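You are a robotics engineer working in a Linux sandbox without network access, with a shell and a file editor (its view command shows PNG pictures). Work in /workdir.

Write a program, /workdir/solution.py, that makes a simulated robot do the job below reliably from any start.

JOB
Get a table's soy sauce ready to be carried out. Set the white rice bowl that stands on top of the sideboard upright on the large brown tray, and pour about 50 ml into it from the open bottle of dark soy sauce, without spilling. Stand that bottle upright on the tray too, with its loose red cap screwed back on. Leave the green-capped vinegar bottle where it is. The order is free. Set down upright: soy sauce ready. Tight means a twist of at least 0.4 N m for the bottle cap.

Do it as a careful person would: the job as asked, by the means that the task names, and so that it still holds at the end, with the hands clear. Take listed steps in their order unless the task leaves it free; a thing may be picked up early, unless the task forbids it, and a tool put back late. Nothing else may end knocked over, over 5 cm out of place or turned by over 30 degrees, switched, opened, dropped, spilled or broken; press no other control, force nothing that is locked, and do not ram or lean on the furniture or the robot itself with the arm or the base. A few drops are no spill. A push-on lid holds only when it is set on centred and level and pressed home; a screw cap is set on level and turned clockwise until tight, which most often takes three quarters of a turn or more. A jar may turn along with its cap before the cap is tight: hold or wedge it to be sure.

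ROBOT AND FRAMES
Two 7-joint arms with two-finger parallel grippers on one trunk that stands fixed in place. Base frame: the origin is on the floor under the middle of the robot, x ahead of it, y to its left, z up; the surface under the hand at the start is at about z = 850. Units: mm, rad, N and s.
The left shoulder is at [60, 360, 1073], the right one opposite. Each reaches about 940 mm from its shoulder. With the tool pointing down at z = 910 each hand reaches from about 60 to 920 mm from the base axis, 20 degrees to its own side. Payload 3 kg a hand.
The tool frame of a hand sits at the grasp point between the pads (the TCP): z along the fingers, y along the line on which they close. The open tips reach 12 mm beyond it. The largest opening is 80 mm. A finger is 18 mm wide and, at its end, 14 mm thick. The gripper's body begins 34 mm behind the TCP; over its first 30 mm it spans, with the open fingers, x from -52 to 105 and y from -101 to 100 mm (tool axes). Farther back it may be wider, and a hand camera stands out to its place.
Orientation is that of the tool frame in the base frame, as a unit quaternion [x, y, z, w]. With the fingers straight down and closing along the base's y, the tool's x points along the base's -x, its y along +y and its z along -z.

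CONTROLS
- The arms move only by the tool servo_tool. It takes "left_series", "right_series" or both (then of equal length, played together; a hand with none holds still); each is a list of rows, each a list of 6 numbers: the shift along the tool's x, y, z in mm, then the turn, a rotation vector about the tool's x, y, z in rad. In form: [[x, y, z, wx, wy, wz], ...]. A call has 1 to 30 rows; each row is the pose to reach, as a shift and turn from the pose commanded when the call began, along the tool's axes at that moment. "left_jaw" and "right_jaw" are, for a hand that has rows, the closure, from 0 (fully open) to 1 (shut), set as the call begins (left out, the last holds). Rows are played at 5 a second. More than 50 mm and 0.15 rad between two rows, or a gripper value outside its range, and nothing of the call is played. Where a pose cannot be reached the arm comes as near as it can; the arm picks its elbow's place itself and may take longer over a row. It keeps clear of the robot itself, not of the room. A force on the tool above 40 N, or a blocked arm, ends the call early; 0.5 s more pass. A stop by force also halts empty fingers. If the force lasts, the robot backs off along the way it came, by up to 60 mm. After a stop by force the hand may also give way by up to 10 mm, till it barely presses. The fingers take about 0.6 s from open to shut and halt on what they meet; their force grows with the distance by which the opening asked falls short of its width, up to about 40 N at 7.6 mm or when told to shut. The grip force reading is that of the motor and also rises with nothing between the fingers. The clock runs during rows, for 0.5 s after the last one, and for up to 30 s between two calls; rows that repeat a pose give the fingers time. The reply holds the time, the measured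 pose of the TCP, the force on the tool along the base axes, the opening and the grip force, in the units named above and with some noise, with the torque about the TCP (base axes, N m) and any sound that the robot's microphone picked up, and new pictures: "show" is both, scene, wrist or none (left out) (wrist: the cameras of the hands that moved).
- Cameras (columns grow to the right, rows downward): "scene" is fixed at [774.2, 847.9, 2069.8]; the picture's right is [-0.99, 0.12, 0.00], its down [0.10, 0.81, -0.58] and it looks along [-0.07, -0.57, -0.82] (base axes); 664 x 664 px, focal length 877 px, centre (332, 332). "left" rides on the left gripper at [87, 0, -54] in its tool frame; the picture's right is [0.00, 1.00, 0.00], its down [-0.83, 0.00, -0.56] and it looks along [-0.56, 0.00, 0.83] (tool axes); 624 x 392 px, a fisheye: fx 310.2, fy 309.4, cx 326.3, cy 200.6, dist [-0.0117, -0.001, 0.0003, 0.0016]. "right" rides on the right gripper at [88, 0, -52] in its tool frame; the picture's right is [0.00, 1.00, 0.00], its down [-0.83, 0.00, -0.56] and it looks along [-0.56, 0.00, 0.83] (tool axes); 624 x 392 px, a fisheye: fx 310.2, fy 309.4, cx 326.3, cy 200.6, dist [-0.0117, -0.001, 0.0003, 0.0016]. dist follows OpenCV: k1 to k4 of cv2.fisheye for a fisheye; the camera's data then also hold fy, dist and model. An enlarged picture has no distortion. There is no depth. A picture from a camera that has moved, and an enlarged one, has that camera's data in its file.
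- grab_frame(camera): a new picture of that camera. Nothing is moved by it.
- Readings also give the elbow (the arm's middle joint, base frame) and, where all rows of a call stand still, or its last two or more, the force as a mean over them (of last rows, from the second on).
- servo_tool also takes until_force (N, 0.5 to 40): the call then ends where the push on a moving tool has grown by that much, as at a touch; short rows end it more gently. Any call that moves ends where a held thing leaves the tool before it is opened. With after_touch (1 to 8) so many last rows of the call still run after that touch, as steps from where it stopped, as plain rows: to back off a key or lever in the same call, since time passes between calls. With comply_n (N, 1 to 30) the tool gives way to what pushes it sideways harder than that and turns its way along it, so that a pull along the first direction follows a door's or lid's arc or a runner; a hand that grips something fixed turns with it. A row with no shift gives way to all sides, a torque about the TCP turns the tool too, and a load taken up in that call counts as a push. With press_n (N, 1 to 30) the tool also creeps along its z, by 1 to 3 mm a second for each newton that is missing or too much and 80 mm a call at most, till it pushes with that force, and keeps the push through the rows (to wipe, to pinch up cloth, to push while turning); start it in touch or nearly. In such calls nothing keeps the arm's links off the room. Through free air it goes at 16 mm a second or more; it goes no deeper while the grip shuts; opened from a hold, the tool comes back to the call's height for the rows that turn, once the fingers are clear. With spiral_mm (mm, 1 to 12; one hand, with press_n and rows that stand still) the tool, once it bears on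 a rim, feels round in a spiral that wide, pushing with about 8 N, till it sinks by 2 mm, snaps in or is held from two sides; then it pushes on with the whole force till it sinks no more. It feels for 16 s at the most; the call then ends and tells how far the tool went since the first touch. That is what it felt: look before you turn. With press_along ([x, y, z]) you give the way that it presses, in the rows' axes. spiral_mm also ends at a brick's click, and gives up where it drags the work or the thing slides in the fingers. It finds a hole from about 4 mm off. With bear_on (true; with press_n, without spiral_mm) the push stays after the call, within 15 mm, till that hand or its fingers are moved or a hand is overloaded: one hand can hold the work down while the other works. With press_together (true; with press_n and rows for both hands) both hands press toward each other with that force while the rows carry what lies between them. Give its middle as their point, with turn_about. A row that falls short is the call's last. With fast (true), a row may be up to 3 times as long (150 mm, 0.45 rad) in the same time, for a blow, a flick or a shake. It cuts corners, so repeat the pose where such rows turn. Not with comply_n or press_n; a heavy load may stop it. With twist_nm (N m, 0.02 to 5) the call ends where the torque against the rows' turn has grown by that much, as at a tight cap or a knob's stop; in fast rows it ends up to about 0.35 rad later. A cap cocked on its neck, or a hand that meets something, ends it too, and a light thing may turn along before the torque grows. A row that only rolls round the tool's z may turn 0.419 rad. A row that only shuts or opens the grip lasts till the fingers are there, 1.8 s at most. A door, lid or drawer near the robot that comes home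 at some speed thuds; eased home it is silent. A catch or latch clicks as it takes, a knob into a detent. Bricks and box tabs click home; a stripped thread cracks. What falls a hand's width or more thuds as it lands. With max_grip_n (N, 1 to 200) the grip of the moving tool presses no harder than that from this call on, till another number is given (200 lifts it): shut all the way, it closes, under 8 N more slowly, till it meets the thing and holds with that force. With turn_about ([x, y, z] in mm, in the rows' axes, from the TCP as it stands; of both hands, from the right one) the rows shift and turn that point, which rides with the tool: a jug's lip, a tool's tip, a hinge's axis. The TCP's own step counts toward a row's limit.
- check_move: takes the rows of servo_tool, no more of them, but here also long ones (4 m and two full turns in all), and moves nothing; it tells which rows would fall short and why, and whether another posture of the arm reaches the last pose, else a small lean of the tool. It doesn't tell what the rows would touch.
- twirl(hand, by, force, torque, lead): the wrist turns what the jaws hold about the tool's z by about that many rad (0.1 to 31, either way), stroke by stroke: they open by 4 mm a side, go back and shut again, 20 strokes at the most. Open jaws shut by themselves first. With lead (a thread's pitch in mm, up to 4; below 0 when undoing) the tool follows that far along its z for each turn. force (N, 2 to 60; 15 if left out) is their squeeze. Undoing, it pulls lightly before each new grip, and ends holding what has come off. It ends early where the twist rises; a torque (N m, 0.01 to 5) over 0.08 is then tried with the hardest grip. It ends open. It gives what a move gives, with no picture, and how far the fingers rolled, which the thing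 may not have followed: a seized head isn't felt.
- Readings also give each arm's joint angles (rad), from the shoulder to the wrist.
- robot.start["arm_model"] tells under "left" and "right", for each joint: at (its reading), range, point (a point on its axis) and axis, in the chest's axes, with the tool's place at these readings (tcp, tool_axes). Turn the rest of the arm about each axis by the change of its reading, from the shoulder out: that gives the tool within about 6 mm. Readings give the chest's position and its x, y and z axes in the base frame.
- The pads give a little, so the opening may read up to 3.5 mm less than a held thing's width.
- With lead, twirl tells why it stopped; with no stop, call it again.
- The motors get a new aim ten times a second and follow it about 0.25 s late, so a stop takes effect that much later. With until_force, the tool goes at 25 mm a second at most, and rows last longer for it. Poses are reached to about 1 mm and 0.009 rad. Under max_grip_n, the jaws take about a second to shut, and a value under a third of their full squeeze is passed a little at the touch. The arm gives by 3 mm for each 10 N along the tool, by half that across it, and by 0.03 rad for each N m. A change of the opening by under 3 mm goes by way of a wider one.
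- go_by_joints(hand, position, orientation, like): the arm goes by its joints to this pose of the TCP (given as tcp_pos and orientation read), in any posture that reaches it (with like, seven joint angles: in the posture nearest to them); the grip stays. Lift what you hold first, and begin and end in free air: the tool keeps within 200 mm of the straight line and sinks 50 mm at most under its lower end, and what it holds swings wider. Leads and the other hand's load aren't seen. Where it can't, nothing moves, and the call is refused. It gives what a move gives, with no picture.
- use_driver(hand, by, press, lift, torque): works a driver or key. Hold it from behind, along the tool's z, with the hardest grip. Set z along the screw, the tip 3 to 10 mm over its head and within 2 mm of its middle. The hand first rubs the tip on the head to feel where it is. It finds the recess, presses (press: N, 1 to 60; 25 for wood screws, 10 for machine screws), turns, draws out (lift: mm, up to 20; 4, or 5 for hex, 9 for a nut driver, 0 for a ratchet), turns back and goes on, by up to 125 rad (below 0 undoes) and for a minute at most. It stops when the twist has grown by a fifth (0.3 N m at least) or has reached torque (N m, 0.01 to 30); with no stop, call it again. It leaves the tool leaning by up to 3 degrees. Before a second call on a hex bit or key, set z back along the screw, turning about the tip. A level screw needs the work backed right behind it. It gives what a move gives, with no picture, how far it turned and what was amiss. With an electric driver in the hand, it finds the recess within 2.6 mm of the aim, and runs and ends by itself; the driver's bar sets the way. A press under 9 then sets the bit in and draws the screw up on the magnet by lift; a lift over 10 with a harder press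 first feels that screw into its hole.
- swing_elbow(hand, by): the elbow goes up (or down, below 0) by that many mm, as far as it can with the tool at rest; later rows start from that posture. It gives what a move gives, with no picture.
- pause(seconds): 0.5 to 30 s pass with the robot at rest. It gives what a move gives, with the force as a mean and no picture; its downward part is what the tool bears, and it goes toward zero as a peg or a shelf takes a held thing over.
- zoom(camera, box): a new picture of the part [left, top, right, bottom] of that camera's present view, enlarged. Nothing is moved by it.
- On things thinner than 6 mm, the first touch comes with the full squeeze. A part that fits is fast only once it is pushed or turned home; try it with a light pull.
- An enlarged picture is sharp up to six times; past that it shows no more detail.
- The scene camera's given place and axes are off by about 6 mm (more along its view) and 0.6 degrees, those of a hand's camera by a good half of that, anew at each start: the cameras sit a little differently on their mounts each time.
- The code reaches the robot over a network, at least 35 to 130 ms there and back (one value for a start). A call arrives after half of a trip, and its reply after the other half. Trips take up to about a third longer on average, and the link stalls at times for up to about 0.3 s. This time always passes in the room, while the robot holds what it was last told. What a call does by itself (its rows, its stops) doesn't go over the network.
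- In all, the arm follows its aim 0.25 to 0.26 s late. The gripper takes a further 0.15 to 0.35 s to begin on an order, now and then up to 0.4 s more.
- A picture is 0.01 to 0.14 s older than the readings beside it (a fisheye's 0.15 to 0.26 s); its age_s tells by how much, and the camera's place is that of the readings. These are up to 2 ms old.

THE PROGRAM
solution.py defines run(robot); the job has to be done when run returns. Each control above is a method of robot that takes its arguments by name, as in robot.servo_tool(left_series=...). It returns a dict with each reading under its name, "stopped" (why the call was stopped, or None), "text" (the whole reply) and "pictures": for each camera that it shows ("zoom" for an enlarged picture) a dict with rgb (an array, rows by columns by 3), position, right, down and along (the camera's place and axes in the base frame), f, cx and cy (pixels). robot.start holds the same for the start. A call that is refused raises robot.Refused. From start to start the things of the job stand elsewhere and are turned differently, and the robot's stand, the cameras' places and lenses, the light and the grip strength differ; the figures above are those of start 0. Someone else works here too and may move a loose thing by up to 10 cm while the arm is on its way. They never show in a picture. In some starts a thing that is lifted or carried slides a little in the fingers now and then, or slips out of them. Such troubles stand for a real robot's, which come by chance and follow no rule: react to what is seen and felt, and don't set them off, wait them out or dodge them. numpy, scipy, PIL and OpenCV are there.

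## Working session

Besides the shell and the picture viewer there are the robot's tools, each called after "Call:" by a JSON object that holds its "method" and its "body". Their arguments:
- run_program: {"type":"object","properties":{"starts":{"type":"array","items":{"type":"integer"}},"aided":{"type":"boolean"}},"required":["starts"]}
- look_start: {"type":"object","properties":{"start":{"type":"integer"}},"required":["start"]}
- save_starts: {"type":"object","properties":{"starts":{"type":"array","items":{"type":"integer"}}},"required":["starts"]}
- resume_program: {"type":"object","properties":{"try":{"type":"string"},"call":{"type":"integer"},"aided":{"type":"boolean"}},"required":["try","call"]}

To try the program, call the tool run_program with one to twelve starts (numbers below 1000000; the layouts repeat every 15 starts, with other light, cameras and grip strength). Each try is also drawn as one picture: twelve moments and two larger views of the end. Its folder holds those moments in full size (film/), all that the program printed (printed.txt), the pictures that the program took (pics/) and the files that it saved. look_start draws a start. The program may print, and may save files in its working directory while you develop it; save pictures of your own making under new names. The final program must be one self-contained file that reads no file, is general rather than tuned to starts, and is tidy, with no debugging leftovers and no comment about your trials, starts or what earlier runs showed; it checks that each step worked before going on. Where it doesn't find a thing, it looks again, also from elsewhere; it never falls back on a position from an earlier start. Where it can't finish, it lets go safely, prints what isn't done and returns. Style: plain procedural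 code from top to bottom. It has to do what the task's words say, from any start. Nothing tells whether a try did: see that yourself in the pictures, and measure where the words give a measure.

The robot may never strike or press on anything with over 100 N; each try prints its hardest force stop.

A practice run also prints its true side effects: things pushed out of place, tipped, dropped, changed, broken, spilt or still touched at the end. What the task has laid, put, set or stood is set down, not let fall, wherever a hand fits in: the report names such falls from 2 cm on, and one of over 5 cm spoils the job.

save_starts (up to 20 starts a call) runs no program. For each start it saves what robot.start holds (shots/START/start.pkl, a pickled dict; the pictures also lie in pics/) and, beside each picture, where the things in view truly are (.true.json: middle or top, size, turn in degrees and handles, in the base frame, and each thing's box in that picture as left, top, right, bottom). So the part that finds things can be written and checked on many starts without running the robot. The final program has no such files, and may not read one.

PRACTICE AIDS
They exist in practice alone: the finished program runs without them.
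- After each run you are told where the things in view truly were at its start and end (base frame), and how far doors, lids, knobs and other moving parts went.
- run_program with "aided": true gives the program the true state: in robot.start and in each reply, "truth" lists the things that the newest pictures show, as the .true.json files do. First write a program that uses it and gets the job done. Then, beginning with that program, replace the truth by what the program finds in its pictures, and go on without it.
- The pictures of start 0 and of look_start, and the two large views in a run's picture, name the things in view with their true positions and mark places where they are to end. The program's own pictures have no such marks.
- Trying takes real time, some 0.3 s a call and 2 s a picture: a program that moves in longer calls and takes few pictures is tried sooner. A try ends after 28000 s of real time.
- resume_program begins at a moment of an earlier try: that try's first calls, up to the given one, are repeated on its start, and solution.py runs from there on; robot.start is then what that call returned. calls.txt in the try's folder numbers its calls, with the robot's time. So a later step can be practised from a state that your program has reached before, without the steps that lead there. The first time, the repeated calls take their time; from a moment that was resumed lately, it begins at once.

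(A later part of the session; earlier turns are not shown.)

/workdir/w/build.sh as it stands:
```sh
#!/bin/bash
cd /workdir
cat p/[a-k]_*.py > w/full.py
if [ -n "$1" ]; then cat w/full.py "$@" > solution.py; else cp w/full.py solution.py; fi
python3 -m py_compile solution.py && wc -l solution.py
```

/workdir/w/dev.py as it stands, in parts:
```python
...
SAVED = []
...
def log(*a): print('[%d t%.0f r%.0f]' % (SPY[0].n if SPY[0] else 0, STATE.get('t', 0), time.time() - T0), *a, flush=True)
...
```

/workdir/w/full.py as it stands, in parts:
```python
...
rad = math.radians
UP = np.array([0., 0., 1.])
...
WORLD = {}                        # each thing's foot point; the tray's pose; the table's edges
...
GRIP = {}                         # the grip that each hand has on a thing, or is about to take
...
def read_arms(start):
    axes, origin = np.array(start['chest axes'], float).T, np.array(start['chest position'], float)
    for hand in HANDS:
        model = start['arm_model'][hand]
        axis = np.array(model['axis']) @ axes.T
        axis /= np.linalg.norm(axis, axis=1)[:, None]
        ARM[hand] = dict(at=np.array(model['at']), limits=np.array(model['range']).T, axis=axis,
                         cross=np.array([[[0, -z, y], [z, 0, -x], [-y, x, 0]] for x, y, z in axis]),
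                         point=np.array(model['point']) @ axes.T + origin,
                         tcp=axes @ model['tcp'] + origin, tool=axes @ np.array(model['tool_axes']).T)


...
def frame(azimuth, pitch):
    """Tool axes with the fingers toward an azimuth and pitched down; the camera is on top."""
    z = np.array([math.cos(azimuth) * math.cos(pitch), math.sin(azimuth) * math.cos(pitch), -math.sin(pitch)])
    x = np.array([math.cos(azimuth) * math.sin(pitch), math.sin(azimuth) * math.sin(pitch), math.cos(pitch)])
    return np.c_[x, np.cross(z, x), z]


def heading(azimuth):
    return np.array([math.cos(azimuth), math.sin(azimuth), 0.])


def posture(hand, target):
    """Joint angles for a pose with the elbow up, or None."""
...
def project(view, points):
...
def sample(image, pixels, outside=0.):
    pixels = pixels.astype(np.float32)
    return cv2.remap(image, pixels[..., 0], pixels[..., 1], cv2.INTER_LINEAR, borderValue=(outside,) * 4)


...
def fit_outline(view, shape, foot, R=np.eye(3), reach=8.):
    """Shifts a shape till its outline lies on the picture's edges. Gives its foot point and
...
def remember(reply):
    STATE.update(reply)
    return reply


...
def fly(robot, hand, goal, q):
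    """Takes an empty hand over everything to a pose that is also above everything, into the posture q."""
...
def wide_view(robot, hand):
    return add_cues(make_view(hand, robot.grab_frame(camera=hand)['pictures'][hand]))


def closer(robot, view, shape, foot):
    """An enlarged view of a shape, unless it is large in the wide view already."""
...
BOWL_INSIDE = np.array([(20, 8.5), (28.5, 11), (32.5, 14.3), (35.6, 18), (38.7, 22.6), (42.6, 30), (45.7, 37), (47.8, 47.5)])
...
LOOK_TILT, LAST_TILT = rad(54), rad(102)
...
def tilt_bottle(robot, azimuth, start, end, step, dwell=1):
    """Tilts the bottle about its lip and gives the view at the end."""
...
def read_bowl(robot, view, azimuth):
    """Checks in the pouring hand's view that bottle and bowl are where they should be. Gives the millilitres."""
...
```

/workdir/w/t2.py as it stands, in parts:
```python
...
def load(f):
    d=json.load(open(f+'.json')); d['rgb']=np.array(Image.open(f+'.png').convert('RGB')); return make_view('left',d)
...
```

View /workdir/pics/pour.png

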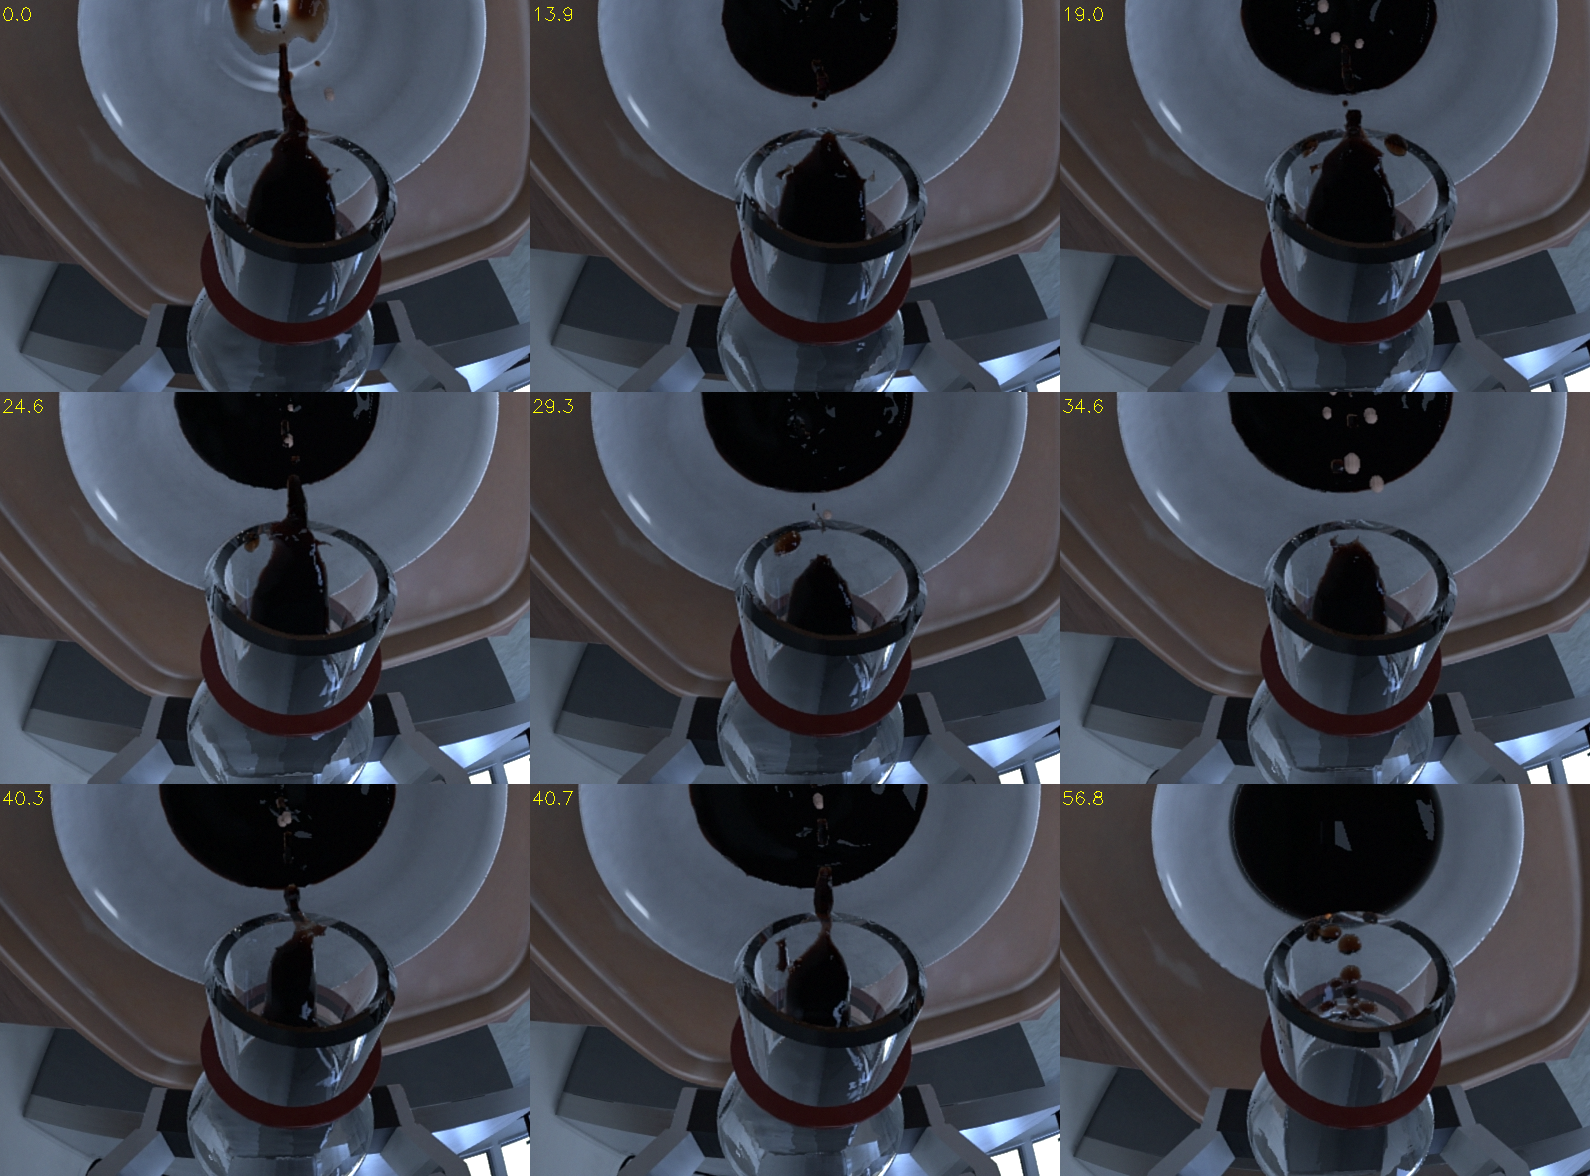

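```bash
cd /workdir; cat > w/e9.py <<'E'


def pour(robot, azimuth):
    G = GRIP['left']
    bowl = WORLD['bowl']
    # right camera looks at the bowl from the side
    eye = bowl + np.array([-130., -270., 270.])
    az = math.atan2(*(bowl - eye)[1::-1])
    tgt = np.array([520., 90., 1130.]), frame(az + math.pi, rad(108))
    q = posture('right', tgt)
    fly(robot, 'right', tgt, q)
    def side(tag):
        v = wide_view(robot, 'right')
        z = closer(robot, v, 'bowl', bowl)
        foot, share = fit_outline(z, 'bowl', bowl)
        z = dict(z); z['rgb'] = z['rgb'].astype(np.uint8)
        SAVED.append(dict(kind='side', view=z, bowl=foot, tag=tag, share=share))
        log('side', tag, foot, share)
    def weigh(tag, n=3):
        F = [remember(robot.pause(seconds=30))['left_mean force'][2] for _ in range(n)]
        log('WEIGHT', tag, F, '%.3f' % np.mean(F))
        SAVED.append(dict(kind='weight', tag=tag, F=F))
    read_bowl(robot, tilt_bottle(robot, azimuth, 0., LOOK_TILT, rad(3)), azimuth)
    side(0); weigh(0, 5)
    for top in (84.5, 87, 89.5, 91.5, 94, 104):
        tilt_bottle(robot, azimuth, LOOK_TILT, rad(80), rad(3))
        read_bowl(robot, tilt_bottle(robot, azimuth, rad(80), rad(top), rad(0.6), 8), azimuth)
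        read_bowl(robot, tilt_bottle(robot, azimuth, rad(top), rad(top), rad(0.6), 4), azimuth)
        read_bowl(robot, tilt_bottle(robot, azimuth, rad(top), rad(76), rad(4), 1), azimuth)
        for k in range(3):
            read_bowl(robot, tilt_bottle(robot, azimuth, rad(76), rad(76), rad(4), 2), azimuth)
        tilt_bottle(robot, azimuth, rad(76), LOOK_TILT, rad(3))
        side(top); weigh(top, 5 if top in (91.5, 104) else 2)
    raise SystemError('done')
E
w/build.sh w/dev.py w/e9.py; export OMP_NUM_THREADS=1; python3 - <<'E'
import pickle
exec(open('w/full.py').read())
read_arms(pickle.load(open('shots/7/start.pkl','rb')))
bowl=np.array([665,384,854.]); eye = bowl + np.array([-130., -270., 270.]); az = math.atan2(*(bowl - eye)[1::-1])
for pitch in (100,108,120):
  for A in (az+math.pi,):
    tgt = np.array([520., 90., 1130.]), frame(A, rad(pitch))
    cam=tgt[0]+tgt[1]@[88,0,-52]; al=tgt[1]@[-.56,0,.83]; d=(bowl-cam)/np.linalg.norm(bowl-cam)
    print(pitch,posture('right',tgt),cam,al,math.degrees(math.acos(d@al)))
E
```

```text
1338 solution.py
100 [ 0.75545923  0.16581726  0.00373414  1.74753166  0.06974907  1.06577499
 -0.39132247] [ 478.48697418    3.78063868 1165.92896352] [ 0.30177096  0.62675508 -0.72014746] 9.192590070610471
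108 [ 0.74138824  0.10177686  0.0098767   1.87706683  0.14525027  0.87347037
 -0.44754337] [4.76721748e+02 1.14400137e-01 1.15226144e+03] [ 0.34231339  0.71095857 -0.61632739] 1.2216059947944886
120 [ 0.73455581  0.0360172   0.0179678   2.03820808  0.32540121  0.59776976
 -0.59546363] [ 475.65960343   -2.09159288 1131.033321  ] [ 0.39042288  0.81087828 -0.43880109] 6.1796460214626245
```

Call:
{"method": "run_program", "body": {"starts": [7,4], "aided": true}}

```text
start 7: the program ran to its end; ended at 919 s after 153 calls; force stops 0; side effects: soy bottle tipped; soy bottle is still touched; picture: runs/015_start7/film.png
truly, at the start (base frame, mm): rice bowl middle [546.0, -191.0, 879.0], turned 140.0 degrees; tray top [692.0, 358.0, 854.0], turned 112.0 degrees; soy sauce bottle middle [702.0, -36.0, 916.0], turned 141.0 degrees; bottle cap middle [750.0, -249.0, 978.0], turned 90.0 degrees; vinegar bottle middle [750.0, -249.0, 916.0], turned 90.0 degrees; bottle cap middle [670.0, -129.0, 858.0], turned 90.0 degrees; cooking pot lid middle [721.0, -520.0, 1065.0], turned -90.0 degrees; electric cooking pot heat dial middle [591.0, -520.0, 902.0], turned to 210.0 degrees (shut 210.0, open 0.0); lid middle [828.0, -130.0, 957.0], turned -95.0 degrees; electric cooking pot middle [721.0, -520.0, 945.0], turned -90.0 degrees; tea tin middle [828.0, -130.0, 906.0], turned -95.0 degrees; canteen tray middle [692.0, 358.0, 861.0], turned 112.0 degrees
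truly, at the end (base frame, mm): rice bowl middle [669.0, 382.0, 883.0], turned 137.0 degrees; tray top [692.0, 358.0, 854.0], turned 112.0 degrees; soy sauce bottle middle [669.0, 451.0, 981.0], turned 164.0 degrees; canteen tray middle [692.0, 358.0, 861.0], turned 112.0 degrees; bottle cap middle [670.0, -129.0, 858.0], turned 90.0 degrees; lid middle [828.0, -130.0, 957.0], turned -95.0 degrees; bottle cap middle [750.0, -249.0, 978.0], turned 90.0 degrees; tea tin middle [828.0, -130.0, 906.0], turned -95.0 degrees; kettle base cord middle [858.0, 851.0, 944.0]
truly, parts that move: electric cooking pot heat dial turns from 210 (shut) to 0 (open) degrees: 210 at the start, 210 to 210 on the way, 210 at the end; top left sideboard drawer slides from 0 (shut) to 388 (open) mm: 0 at the start, 0 to 0 on the way, 0 at the end
4 vol 49.0 share 0.75 [667.6 382.7 852.6] F [-0.07, 0.04, -1.6]
[112 t501 r1099] pour tilt 92.0 vol 53.3 share 0.77 [667.7 382.9 852.8] F [-0.04, 0.21, -1.54]
[113 t502 r1109] pour tilt 75.7 vol 55.3 share 0.73 [668.4 382.6 853.5] F [-0.04, 0.21, -1.54]
[114 t504 r1114] pour tilt 75.9 vol 45.3 share 0.73 [668.1 382.  853.1] F [-0.04, 0.21, -1.54]
[115 t505 r1117] pour tilt 75.9 vol 45.3 share 0.73 [667.7 382.3 853. ] F [-0.04, 0.21, -1.54]
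[116 t506 r1121] pour tilt 76.4 vol 44.8 share 0.75 [667.8 382.5 853. ] F [-0.04, 0.21, -1.54]
[119 t508 r1132] side 91.5 [668.2 383.1 852. ] 1.0
[124 t662 r1328] WEIGHT 91.5 [-1.87, -1.81, -1.8, -1.82, -1.87] -1.834
[127 t672 r1381] pour tilt 94.0 vol 66.4 share 0.75 [667.7 382.8 852.8] F [0.03, 0.15, -1.77]
[128 t673 r1393] pour tilt 94.4 vol 68.5 share 0.72 [667.7 383.  852.7] F [0.24, 0.05, -1.48]
[129 t675 r1406] pour tilt 75.7 vol 70.6 share 0.75 [667.6 382.6 852.9] F [0.24, 0.05, -1.48]
[130 t676 r1411] pour tilt 75.9 vol 61.8 share 0.77 [668.  382.5 852.9] F [0.24, 0.05, -1.48]
[131 t677 r1415] pour tilt 76.1 vol 60.8 share 0.73 [667.8 382.1 853.3] F [0.24, 0.05, -1.48]
[132 t678 r1420] pour tilt 76.1 vol 61.3 share 0.75 [667.7 382.3 853. ] F [0.24, 0.05, -1.48]
[135 t681 r1432] side 94 [668.2 383.  852. ] 1.0
[137 t742 r1507] WEIGHT 94 [-1.67, -1.65] -1.660
[140 t756 r1555] pour tilt 104.2 vol 93.5 share 0.76 [667.8 383.4 852.7] F [0.33, -0.21, -1.18]
[141 t757 r1562] pour tilt 104.2 vol 94.7 share 0.69 [667.9 383.5 852.4] F [0.16, 0.11, -1.31]
[142 t760 r1570] pour tilt 76.1 vol 88.9 share 0.79 [667.5 382.7 852.5] F [0.16, 0.11, -1.31]
[143 t761 r1574] pour tilt 75.7 vol 88.9 share 0.69 [667.6 382.4 852.9] F [0.16, 0.11, -1.31]
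[144 t762 r1578] pour tilt 76.1 vol 88.3 share 0.73 [667.9 382.4 852.7] F [0.16, 0.11, -1.31]
[145 t763 r1583] pour tilt 76.0 vol 88.3 share 0.69 [667.8 382.7 852.9] F [0.16, 0.11, -1.31]
[148 t766 r1595] side 104 [668.2 382.8 852.1] 0.9772727272727273
[153 t919 r1829] WEIGHT 104 [-1.33, -1.37, -1.34, -1.35, -1.32] -1.342
Traceback (most recent call last):
  File "solution.py", line 1300, in run
    _run(SPY[0])
    ~~~~^^^^^^^^
  File "solution.py", line 1219, in run
    steps_left()[0][1](robot)
    ~~~~~~~~~~~~~~~~~~^^^^^^^
  File "solution.py", line 1269, in g
    r = f(*a, **k)
  File "solution.py", line 1152, in pour_sauce
    volume = pour(robot, plan[1])
  File "solution.py", line 1338, in pour
    raise SystemError('done')
SystemError: done

[153 t919 r1829] end {'left camera'}

start 4: the program ran to its end; ended at 912 s after 150 calls; force stops 0; side effects: soy bottle tipped; soy bottle is still touched; picture: runs/015_start4/film.png
truly, at the start (base frame, mm): rice bowl middle [627.0, -227.0, 879.0], turned -151.0 degrees; tray top [745.0, 370.0, 854.0], turned -146.0 degrees; soy sauce bottle middle [820.0, -19.0, 916.0], turned 163.0 degrees; bottle cap middle [813.0, -230.0, 978.0], turned 90.0 degrees; cooking pot lid middle [821.0, -470.0, 1065.0], turned -90.0 degrees; vinegar bottle middle [813.0, -230.0, 916.0], turned 90.0 degrees; bottle cap middle [733.0, -110.0, 858.0], turned 90.0 degrees; electric cooking pot heat dial middle [691.0, -470.0, 902.0], turned to 210.0 degrees (shut 210.0, open 0.0)
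truly, at the end (base frame, mm): rice bowl middle [672.0, 368.0, 883.0], turned -156.0 degrees; tray top [745.0, 370.0, 854.0], turned -146.0 degrees; soy sauce bottle middle [671.0, 437.0, 982.0], turned 150.0 degrees; canteen tray middle [745.0, 370.0, 861.0], turned -146.0 degrees; bottle cap middle [733.0, -110.0, 858.0], turned 90.0 degrees
truly, parts that move: electric cooking pot heat dial turns from 210 (shut) to 0 (open) degrees: 210 at the start, 210 to 210 on the way, 210 at the end; top left sideboard drawer slides from 0 (shut) to 388 (open) mm: 0 at the start, 0 to 0 on the way, 0 at the end; top right sideboard drawer slides from 0 (shut) to 388 (open) mm: 0 at the start, 0 to 0 on the way, 0 at the end
.73 [670.7 369.3 853.6] F [0.01, 0.04, -1.81]
[109 t496 r1119] pour tilt 91.7 vol 59.7 share 0.75 [670.6 369.4 853.7] F [0.26, 0.09, -1.64]
[110 t498 r1128] pour tilt 75.8 vol 61.3 share 0.75 [670.5 369.5 853.8] F [0.26, 0.09, -1.64]
[111 t499 r1133] pour tilt 76.3 vol 51.4 share 0.75 [670.6 368.9 853.4] F [0.26, 0.09, -1.64]
[112 t500 r1136] pour tilt 75.7 vol 51.4 share 0.75 [670.8 370.1 854. ] F [0.26, 0.09, -1.64]
[113 t501 r1140] pour tilt 76.1 vol 50.9 share 0.79 [670.6 369.  854. ] F [0.26, 0.09, -1.64]
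[116 t503 r1150] side 91.5 [674.7 375.  858.7] 0.9523809523809523
[121 t656 r1367] WEIGHT 91.5 [-1.82, -1.71, -1.75, -1.72, -1.78] -1.756
[124 t666 r1427] pour tilt 94.3 vol 70.1 share 0.77 [670.5 369.3 853.5] F [0.09, 0.2, -1.8]
[125 t668 r1436] pour tilt 93.9 vol 72.7 share 0.74 [670.7 369.5 853.4] F [0.1, 0.04, -1.52]
[126 t670 r1445] pour tilt 76.2 vol 74.9 share 0.77 [670.6 369.4 853.7] F [0.1, 0.04, -1.52]
[127 t671 r1448] pour tilt 76.2 vol 65.9 share 0.75 [670.7 369.4 853.6] F [0.1, 0.04, -1.52]
[128 t672 r1452] pour tilt 75.7 vol 65.4 share 0.77 [670.8 369.2 853.9] F [0.1, 0.04, -1.52]
[129 t673 r1455] pour tilt 76.1 vol 65.4 share 0.75 [670.6 370.1 854.3] F [0.1, 0.04, -1.52]
[132 t675 r1465] side 94 [674.7 375.1 858.4] 0.9523809523809523
[134 t736 r1549] WEIGHT 94 [-1.6, -1.66] -1.630
[137 t750 r1597] pour tilt 103.9 vol 95.8 share 0.68 [670.7 369.2 853.6] F [-0.01, -0.05, -1.45]
[138 t751 r1604] pour tilt 104.4 vol 96.4 share 0.68 [670.6 369.5 853.7] F [0.12, 0.06, -1.33]
[139 t754 r1615] pour tilt 76.0 vol 90.0 share 0.75 [670.7 369.5 854.5] F [0.12, 0.06, -1.33]
[140 t755 r1620] pour tilt 76.0 vol 90.0 share 0.75 [670.8 369.3 853.8] F [0.12, 0.06, -1.33]
[141 t756 r1624] pour tilt 75.9 vol 90.0 share 0.79 [671.  369.1 854.3] F [0.12, 0.06, -1.33]
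[142 t757 r1629] pour tilt 75.9 vol 90.0 share 0.73 [670.5 369.3 853.5] F [0.12, 0.06, -1.33]
[145 t759 r1643] side 104 [674.8 375.3 858.5] 0.9285714285714286
[150 t912 r1891] WEIGHT 104 [-1.33, -1.39, -1.38, -1.38, -1.3] -1.356
Traceback (most recent call last):
  File "solution.py", line 1300, in run
    _run(SPY[0])
    ~~~~^^^^^^^^
  File "solution.py", line 1219, in run
    steps_left()[0][1](robot)
    ~~~~~~~~~~~~~~~~~~^^^^^^^
  File "solution.py", line 1269, in g
    r = f(*a, **k)
  File "solution.py", line 1152, in pour_sauce
    volume = pour(robot, plan[1])
  File "solution.py", line 1338, in pour
    raise SystemError('done')
SystemError: done

[150 t912 r1891] end {'left camera'}
```

```bash
cd /workdir; for s in 7 4; do grep -E "pour tilt|WEIGHT|mount|seat left bowl|took" runs/015_start$s/printed.txt | sed -E 's/share.*//' | cut -c1-100 | awk '{printf "%s | ", $0} /WEIGHT/{print ""}' | sed -E 's/\[[0-9]+ (t[0-9]+) r[0-9]+\] (pour tilt)?/\1/g'; done; cat > w/t5.py <<'E'
import pickle,sys
exec(open('w/full.py').read())
ims=[]
for r in (7,4):
  S=[s for s in pickle.load(open(f'runs/015_start{r}/saved.pkl','rb')) if s.get('kind')=='side']
  for s in (S[1],S[3],S[4],S[6]):
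    im=np.clip(s['view']['rgb'].astype(float)*(1.8 if r==7 else 1.1),0,255).astype(np.uint8).copy()
    ims.append(cv2.resize(im,(400,400),interpolation=cv2.INTER_AREA))
cv2.imwrite('pics/side.png',np.vstack([np.hstack(ims[i:i+4]) for i in range(0,len(ims),4)])[...,::-1])
E
python3 w/t5.py
```

```text
t38took left bowl w 4.6 F [-1.0, 0.7, 4.2] | t48seat left bowl True  | t71mount left [-3.1 -3.5  7.6] [668.  382.8 854. ] err [-1.   0.8] tilt 0 | t89took left bottle w 49.5 F [0.1, 0.3, 3.0] | t104 53.8 vol 0.0  | t258WEIGHT 0 [-2.35, -2.34, -2.35, -2.34, -2.32] -2.340 | 
t264 84.3 vol 0.7  | t266 84.6 vol 2.0  | t267 76.1 vol 2.4  | t268 75.9 vol 8.7  | t270 75.9 vol 8.7  | t271 76.3 vol 8.7  | t335WEIGHT 84.5 [-2.25, -2.26] -2.255 | 
t342 87.0 vol 12.9  | t343 87.0 vol 16.6  | t345 76.1 vol 19.7  | t346 76.0 vol 19.0  | t347 76.1 vol 19.4  | t348 75.9 vol 19.4  | t412WEIGHT 87 [-2.12, -2.13] -2.125 | 
t420 89.5 vol 24.2  | t422 89.5 vol 28.5  | t423 75.9 vol 32.1  | t424 75.8 vol 32.1  | t425 76.3 vol 32.1  | t426 75.7 vol 32.1  | t490WEIGHT 89.5 [-1.96, -1.99] -1.975 | 
t499 91.4 vol 49.0  | t501 92.0 vol 53.3  | t502 75.7 vol 55.3  | t504 75.9 vol 45.3  | t505 75.9 vol 45.3  | t506 76.4 vol 44.8  | t662WEIGHT 91.5 [-1.87, -1.81, -1.8, -1.82, -1.87] -1.834 | 
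t672 94.0 vol 66.4  | t673 94.4 vol 68.5  | t675 75.7 vol 70.6  | t676 75.9 vol 61.8  | t677 76.1 vol 60.8  | t678 76.1 vol 61.3  | t742WEIGHT 94 [-1.67, -1.65] -1.660 | 
t756 104.2 vol 93.5  | t757 104.2 vol 94.7  | t760 76.1 vol 88.9  | t761 75.7 vol 88.9  | t762 76.1 vol 88.3  | t763 76.0 vol 88.3  | t919WEIGHT 104 [-1.33, -1.37, -1.34, -1.35, -1.32] -1.342 | 
t35took left bowl w 4.3 F [1.1, -0.9, 3.2] | t45seat left bowl True  | t69mount left [-2.4 -0.5  4.9] [670.5 369.7 854. ] err [-1.5  1.7] tilt 0 | t86took left bottle w 48.2 F [0.9, -0.7, -0.7] | t101 54.0 vol 0.0  | t254WEIGHT 0 [-2.33, -2.4, -2.35, -2.36, -2.35] -2.358 | 
t260 84.7 vol 3.2  | t262 84.7 vol 4.6  | t263 76.1 vol 4.6  | t264 76.0 vol 12.6  | t265 75.9 vol 12.6  | t266 75.9 vol 12.6  | t330WEIGHT 84.5 [-2.21, -2.21] -2.210 | 
t337 87.0 vol 19.0  | t338 87.0 vol 20.1  | t340 76.1 vol 24.6  | t341 76.2 vol 24.6  | t342 75.6 vol 24.2  | t343 76.1 vol 24.6  | t407WEIGHT 87 [-2.06, -2.08] -2.070 | 
t415 89.4 vol 43.0  | t416 89.4 vol 45.7  | t418 76.0 vol 39.0  | t419 76.0 vol 38.5  | t421 76.0 vol 38.5  | t422 76.0 vol 38.5  | t486WEIGHT 89.5 [-1.94, -1.91] -1.925 | 
t495 91.2 vol 55.3  | t496 91.7 vol 59.7  | t498 75.8 vol 61.3  | t499 76.3 vol 51.4  | t500 75.7 vol 51.4  | t501 76.1 vol 50.9  | t656WEIGHT 91.5 [-1.82, -1.71, -1.75, -1.72, -1.78] -1.756 | 
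t666 94.3 vol 70.1  | t668 93.9 vol 72.7  | t670 76.2 vol 74.9  | t671 76.2 vol 65.9  | t672 75.7 vol 65.4  | t673 76.1 vol 65.4  | t736WEIGHT 94 [-1.6, -1.66] -1.630 | 
t750 103.9 vol 95.8  | t751 104.4 vol 96.4  | t754 76.0 vol 90.0  | t755 76.0 vol 90.0  | t756 75.9 vol 90.0  | t757 75.9 vol 90.0  | t912WEIGHT 104 [-1.33, -1.39, -1.38, -1.38, -1.3] -1.356 | 
```

View /workdir/pics/side.png

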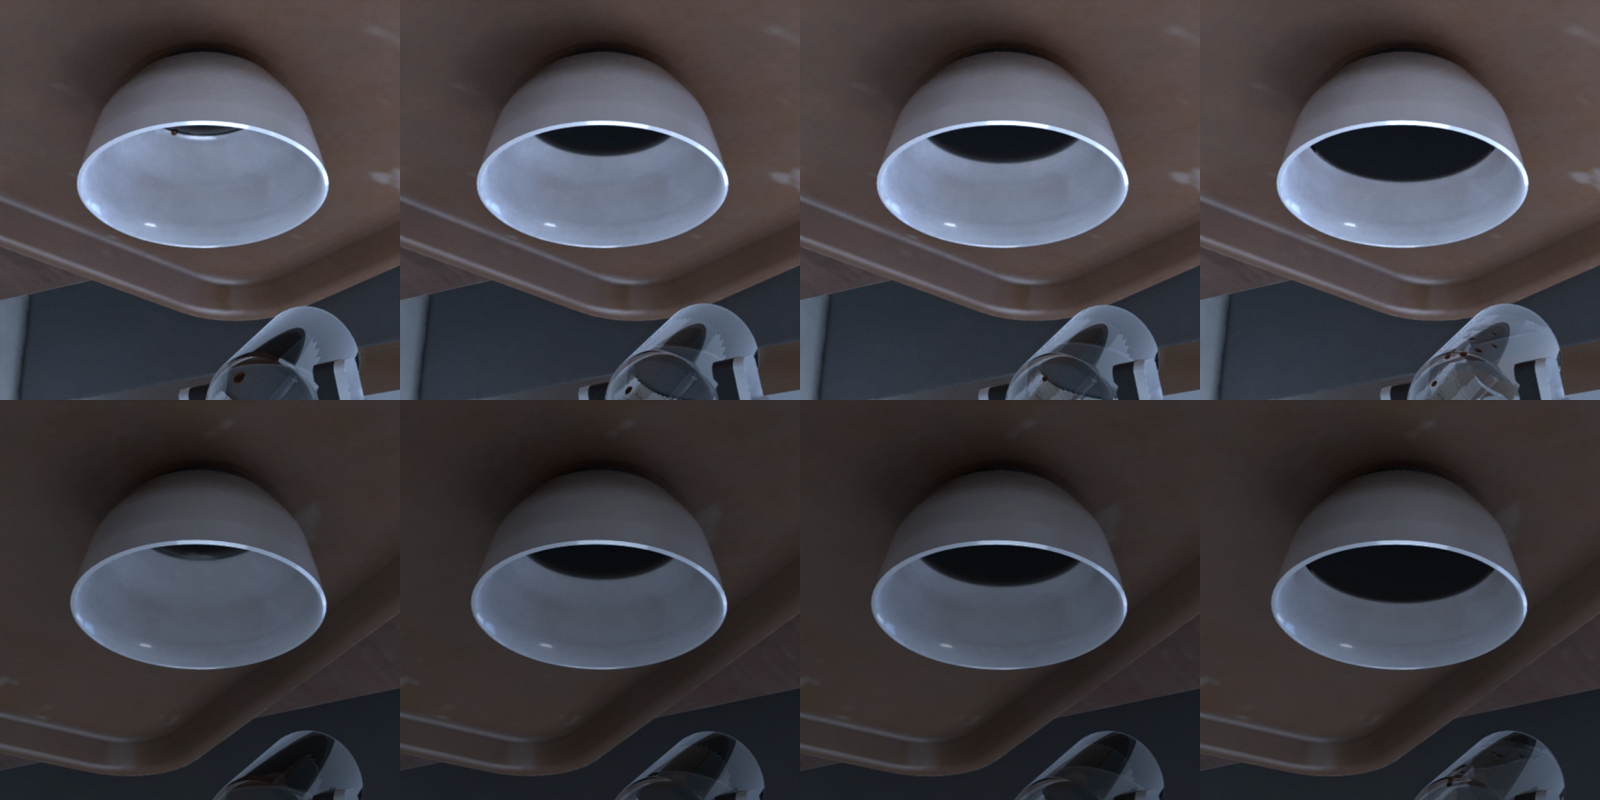

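```bash
cd /workdir; cat > w/t6.py <<'E'
import pickle,sys
exec(open('w/full.py').read())
def edge_pts(view,bowl,r,h,angles):
    view=dict(view); img=cv2.GaussianBlur(view['rgb'].astype(np.float32)[...,2],(0,0),0.8)
    P=bowl+np.array([r*heading(a)+h*UP for a in angles]); P2=bowl+np.array([(r+1)*heading(a)+(h+1.4)*UP for a in angles])
    px=project(view,P); d=project(view,P2)-px; t=np.arange(-3.5,3.5,.05)
    prof=sample(img,px[:,None]+t[:,None]*d[:,None],np.nan); out=[]
    for k,p in enumerate(prof):
        if not np.isfinite(p).all(): continue
        lo,hi=p[:15].mean(),p[-15:].mean()
        if hi<1.8*lo: continue
        i=np.argmax(p>lo+0.8*(hi-lo)); out.append((angles[k],px[k]+t[i]*d[k]))
    return out
res=[]
for run in (7,4):
  S=pickle.load(open(f'runs/015_start{run}/saved.pkl','rb'))
  for i,s in enumerate(S):
    if s.get('kind')!='side' or s['tag']==0: continue
    top=S[i-1]; V=top['vol']
    hs=np.arange(8.5,47,.1); rs=np.interp(hs,*BOWL_INSIDE.T[::-1]); j=np.searchsorted(np.cumsum(np.pi*rs**2*.1/1000),V); r,h=rs[j],hs[j]
    eye=s['view']['position']-s['bowl']; a0=math.atan2(-eye[1],-eye[0])
    A=edge_pts(s['view'],s['bowl'],r,h,a0+np.radians(np.arange(-25,26,2))); B=edge_pts(top['view'],top['bowl'],r,h,top['az']+np.pi+np.radians(np.r_[-110:-34:3,35:111:3]))
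    def f(x):
        o=[]
        for view,bowl,E in ((s['view'],s['bowl'],A),(top['view'],top['bowl'],B)):
            a=np.linspace(0,2*np.pi,3000); c=project(view,bowl+np.c_[x[0]*np.cos(a),x[0]*np.sin(a),0*a+x[1]]); m=c.mean(0)
            for _,p in E:
                k=np.linalg.norm(c-p,axis=1).argmin(); tt=c[(k+1)%2999]-c[k-1]; n=np.array([tt[1],-tt[0]])/np.linalg.norm(tt); o.append((p-c[k])@n)
        return o
    if len(A)<5 or len(B)<5: print(run,s['tag'],'few',len(A),len(B)); continue
    x=least_squares(f,[r,h],loss='soft_l1',diff_step=1e-3).x
    W=np.mean(S[i+1]['F'])+2.349
    print(run,s['tag'],'V %.1f W %.3f guess r %.1f h %.1f fit r %.2f h %.2f'%(V,W,r,h,*x),len(A),len(B)); res.append((W,*x,V))
res=np.array(sorted(res)); dv=np.r_[0,np.cumsum(np.pi*(res[1:,1]**2+res[:-1,1]**2)/2*np.diff(res[:,2]))/1000]
print(np.c_[res,dv].round(2)); k=np.polyfit(dv,res[:,0],1); print(k,'density',k[0]/9.81*1000, 'est slope',np.polyfit(dv,res[:,3],1))
E
python3 w/t6.py
```

```text
7 84.5 few 0 52
7 87 V 19.4 W 0.224 guess r 33.7 h 15.7 fit r 34.50 h 15.96 26 52
7 89.5 V 32.1 W 0.374 guess r 36.3 h 19.1 fit r 37.00 h 19.63 26 52
7 91.5 V 44.8 W 0.515 guess r 38.3 h 22.0 fit r 38.90 h 22.34 26 52
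7 94 V 61.3 W 0.689 guess r 40.1 h 25.3 fit r 41.04 h 25.15 26 47
7 104 V 88.3 W 1.007 guess r 42.7 h 30.3 fit r 43.69 h 29.84 26 52
4 84.5 V 12.6 W 0.139 guess r 31.8 h 13.7 fit r 32.81 h 13.58 22 52
4 87 V 24.6 W 0.279 guess r 34.8 h 17.1 fit r 35.57 h 17.32 26 52
4 89.5 V 38.5 W 0.424 guess r 37.4 h 20.6 fit r 37.93 h 20.93 26 52
4 91.5 V 50.9 W 0.593 guess r 39.0 h 23.2 fit r 39.72 h 23.45 26 52
4 94 V 65.4 W 0.719 guess r 40.5 h 26.1 fit r 41.37 h 25.73 26 52
4 104 V 90.0 W 0.993 guess r 42.9 h 30.6 fit r 43.83 h 29.85 26 52
[[ 0.14 32.81 13.58 12.6   0.  ]
 [ 0.22 34.5  15.96 19.38  8.47]
 [ 0.28 35.57 17.32 24.56 13.72]
 [ 0.37 37.   19.63 32.14 23.27]
 [ 0.42 37.93 20.93 38.52 29.01]
 [ 0.51 38.9  22.34 44.81 35.54]
 [ 0.59 39.72 23.45 50.91 40.94]
 [ 0.69 41.04 25.15 61.26 49.65]
 [ 0.72 41.37 25.73 65.35 52.74]
 [ 0.99 43.83 29.85 90.   76.24]
 [ 1.01 43.69 29.84 88.28 76.17]]
[0.01144926 0.11913008] density 1.1671010873310814 est slope [ 1.02654854 10.11659934]
```

```bash
cd /workdir; sed -n '24,28p;200,215p' runs/014_start7/calls.txt | cut -c1-130; ls runs/014_start7/pics | grep png | tr '\n' ' '; cat w/sheet.py
```

```text
24 43.9 s servo_tool
25 44.0 s grab_frame
26 44.5 s grab_frame
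27 46.0 s servo_tool
28 47.8 s servo_tool
200 309.2 s servo_tool
201 310.4 s servo_tool
202 310.5 s grab_frame
203 310.8 s zoom
204 312.1 s servo_tool
205 312.1 s grab_frame
206 312.4 s zoom
207 314.5 s servo_tool
208 316.2 s servo_tool
209 317.4 s servo_tool
210 318.7 s servo_tool
211 322.1 s servo_tool
212 322.2 s grab_frame
213 322.7 s grab_frame
214 322.8 s zoom
215 324.5 s servo_tool
000_left.png 000_right.png 000_scene.png 005_left.png 007_right.png 009_left.png 013_right.png 019_left.png 020_zoom.png 022_left.png 031_left.png 032_left.png 038_left.png 044_left.png 045_zoom.png 048_left.png 049_zoom.png 051_left.png 052_zoom.png 059_left.png 060_zoom.png 061_zoom.png 063_left.png 064_zoom.png 065_zoom.png 071_left.png 077_left.png 078_left.png 080_left.png 081_left.png 082_left.png 083_left.png 085_left.png 086_left.png 087_left.png 088_left.png 090_left.png 091_left.png 092_left.png 093_left.png 094_left.png 096_left.png 097_left.png 098_left.png 099_left.png 100_left.png 101_left.png 103_left.png 104_left.png 105_left.png 106_left.png 107_left.png 108_left.png 110_left.png 114_left.png 120_left.png 121_zoom.png 128_left.png 129_zoom.png 131_left.png 132_zoom.png 140_right.png 141_zoom.png 144_right.png 145_zoom.png 147_right.png 148_zoom.png 154_right.png 155_zoom.png 157_right.png 158_zoom.png 169_right.png 170_zoom.png 171_right.png 172_zoom.png 236_left.png 237_zoom.png 239_left.png 240_zoom.png 247_left.png 248_left.png 249_zoom.png 254_left.png 255_zoom.png 259_left.png 261_right.png 264_left.png 267_right.png import sys, numpy as np
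from PIL import Image, ImageDraw
def sheet(ims, out, cols=3, gain=1.0, labels=None, scale=1.0):
    ims=[np.array(Image.open(i).convert('RGB')) if isinstance(i,str) else i for i in ims]
    ims=[np.array(Image.fromarray(np.clip(255*(i/255.)**(1/gain),0,255).astype(np.uint8)).resize((int(i.shape[1]*scale),int(i.shape[0]*scale)),Image.LANCZOS)) for i in ims]
    rows=[ims[i:i+cols] for i in range(0,len(ims),cols)]
    W=max(sum(i.shape[1] for i in r) for r in rows); H=sum(max(i.shape[0] for i in r) for r in rows)
    S=Image.new('RGB',(W,H)); d=ImageDraw.Draw(S); y=0; k=0
    for r in rows:
        x=0
        for i in r:
            S.paste(Image.fromarray(i if i.ndim==3 else np.dstack([i]*3)),(x,y))
            if labels: d.text((x+3,y+3),str(labels[k]),fill=(255,255,0))
            x+=i.shape[1]; k+=1
        y+=max(i.shape[0] for i in r)
    S.save(out)
if __name__=='__main__':
    sheet(sys.argv[5:],sys.argv[1],int(sys.argv[2]),float(sys.argv[3]),[a.split('/')[-1] for a in sys.argv[5:]],float(sys.argv[4]))
```

```bash
cd /workdir; P=runs/014_start7/pics; python3 w/sheet.py pics/a.png 3 1.6 0.85 $P/022_left.png $P/032_left.png $P/171_right.png $P/237_zoom.png $P/249_zoom.png $P/172_zoom.png
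```

```text
(no output)
```

View /workdir/pics/a.png

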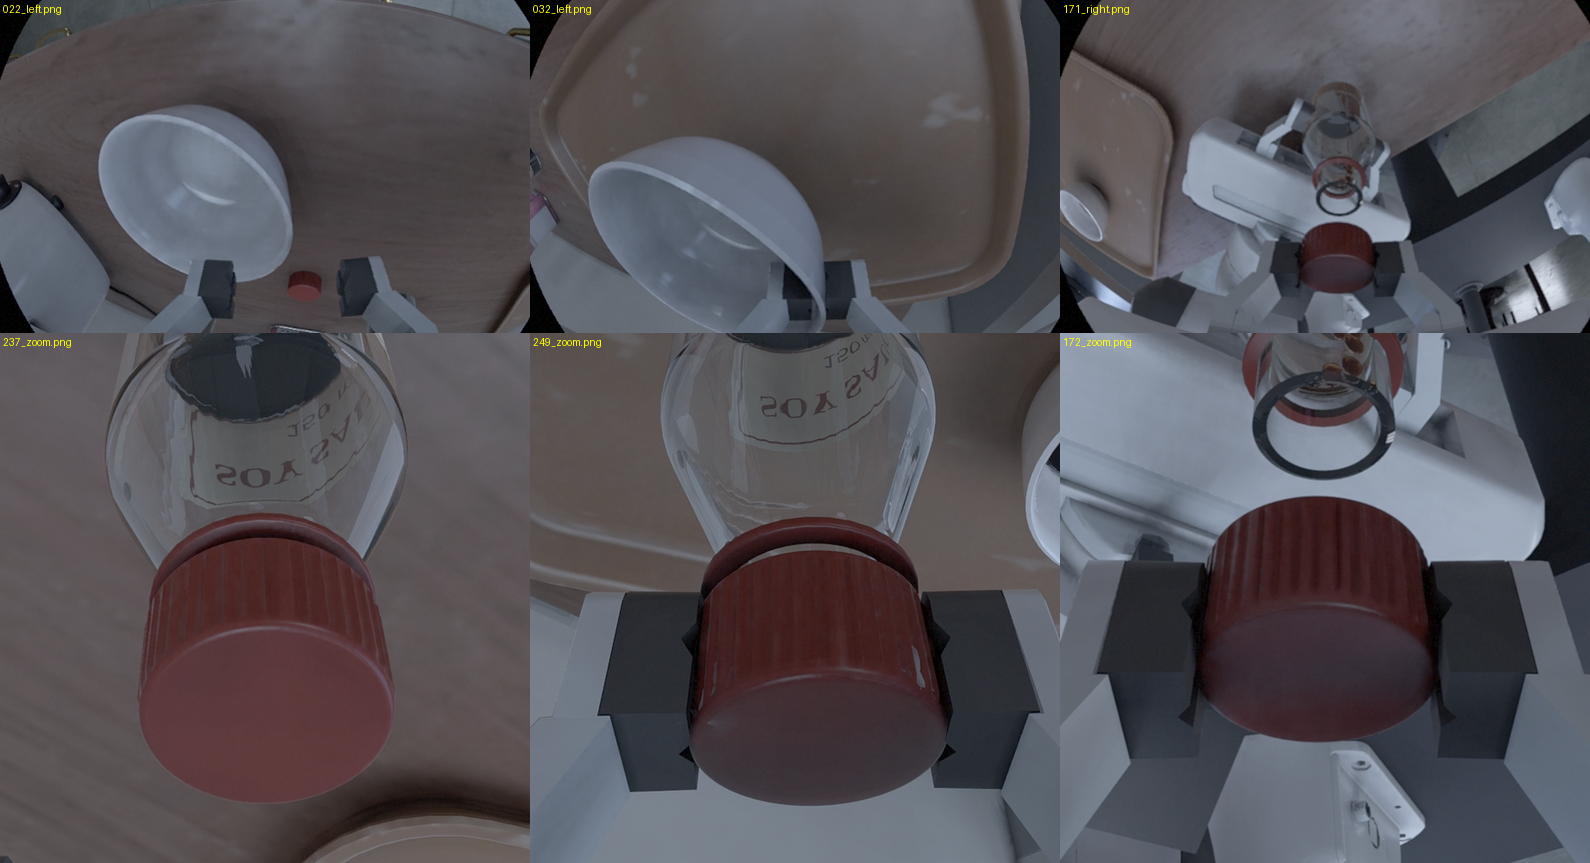

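```bash
cd /workdir; P=runs/014_start10/pics; ls $P | grep zoom.png | tr '\n' ' '; grep -E "locate (left|right) bottle|mount" runs/014_start10/printed.txt | cut -c1-120; python3 w/sheet.py pics/a.png 3 1.6 0.85 runs/014_start7/pics/{060_zoom,064_zoom,065_zoom,121_zoom,141_zoom,170_zoom}.png
```

```text
020_zoom.png 045_zoom.png 049_zoom.png 052_zoom.png 060_zoom.png 061_zoom.png 064_zoom.png 122_zoom.png 130_zoom.png 133_zoom.png 141_zoom.png 145_zoom.png 148_zoom.png 155_zoom.png 158_zoom.png 168_zoom.png 170_zoom.png 178_zoom.png 180_zoom.png 236_zoom.png 239_zoom.png 248_zoom.png 255_zoom.png [43 t70 r184] mount left [ 1.9 -0.1  0.6] [657.2 396.3 854. ] err [-1.8  0.3] tilt 0
[50 t78 r205] locate left bottle [489.4  27.6 847.7] share 1.00 err [-0.6 -0.4] tilt 0
[53 t80 r212] locate left bottle [489.   27.9 849.4] share 1.00 err [-1.  -0.1] tilt 0
[100 t160 r628] locate left bottle [510.1  15.6 849.3] share 1.00 err [-0.9  0.6] tilt 0
[107 t167 r640] locate left bottle [510.8  15.  847.4] share 1.00 err [-0.2  0. ] tilt 0
[110 t170 r647] locate left bottle [511.1  14.4 849.1] share 0.92 err [ 0.1 -0.6] tilt 0
[117 t181 r669] locate right bottle [514.   16.  845.6] share 1.00 err [3. 1.] tilt 0
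[120 t187 r687] locate right bottle [510.   18.2 845.9] share 0.98 err [-1.   3.2] tilt 0
[123 t191 r700] locate right bottle [512.6  18.4 845.5] share 1.00 err [1.6 3.4] tilt 0
[123 t191 r700] mount right [ 2.3  1.1 -4.5] [511.3  15.8 850. ] err [0.3 0.8] tilt 0
[141 t216 r777] locate right bottle [511.   15.9 849.6] share 1.00 err [-0.   0.9] tilt 0
[150 t223 r804] locate right bottle [510.9  15.8 849.4] share 0.98 err [-0.1  0.8] tilt 0
[181 t270 r913]   stopped: stopped in row 5 (right hand): the torque grew by the amount asked; the commanded pose is now
[203 t305 r978] locate left bottle [511.5  17.7 847.7] share 0.84 err [0.5 2.7] tilt 0
[206 t306 r983] locate left bottle [511.7  17.4 848.1] share 0.86 err [0.7 2.4] tilt 0
[220 t325 r1028] locate left bottle [671.6 249.4 851.8] share 0.82 err [0.6 2.4] tilt 0
```

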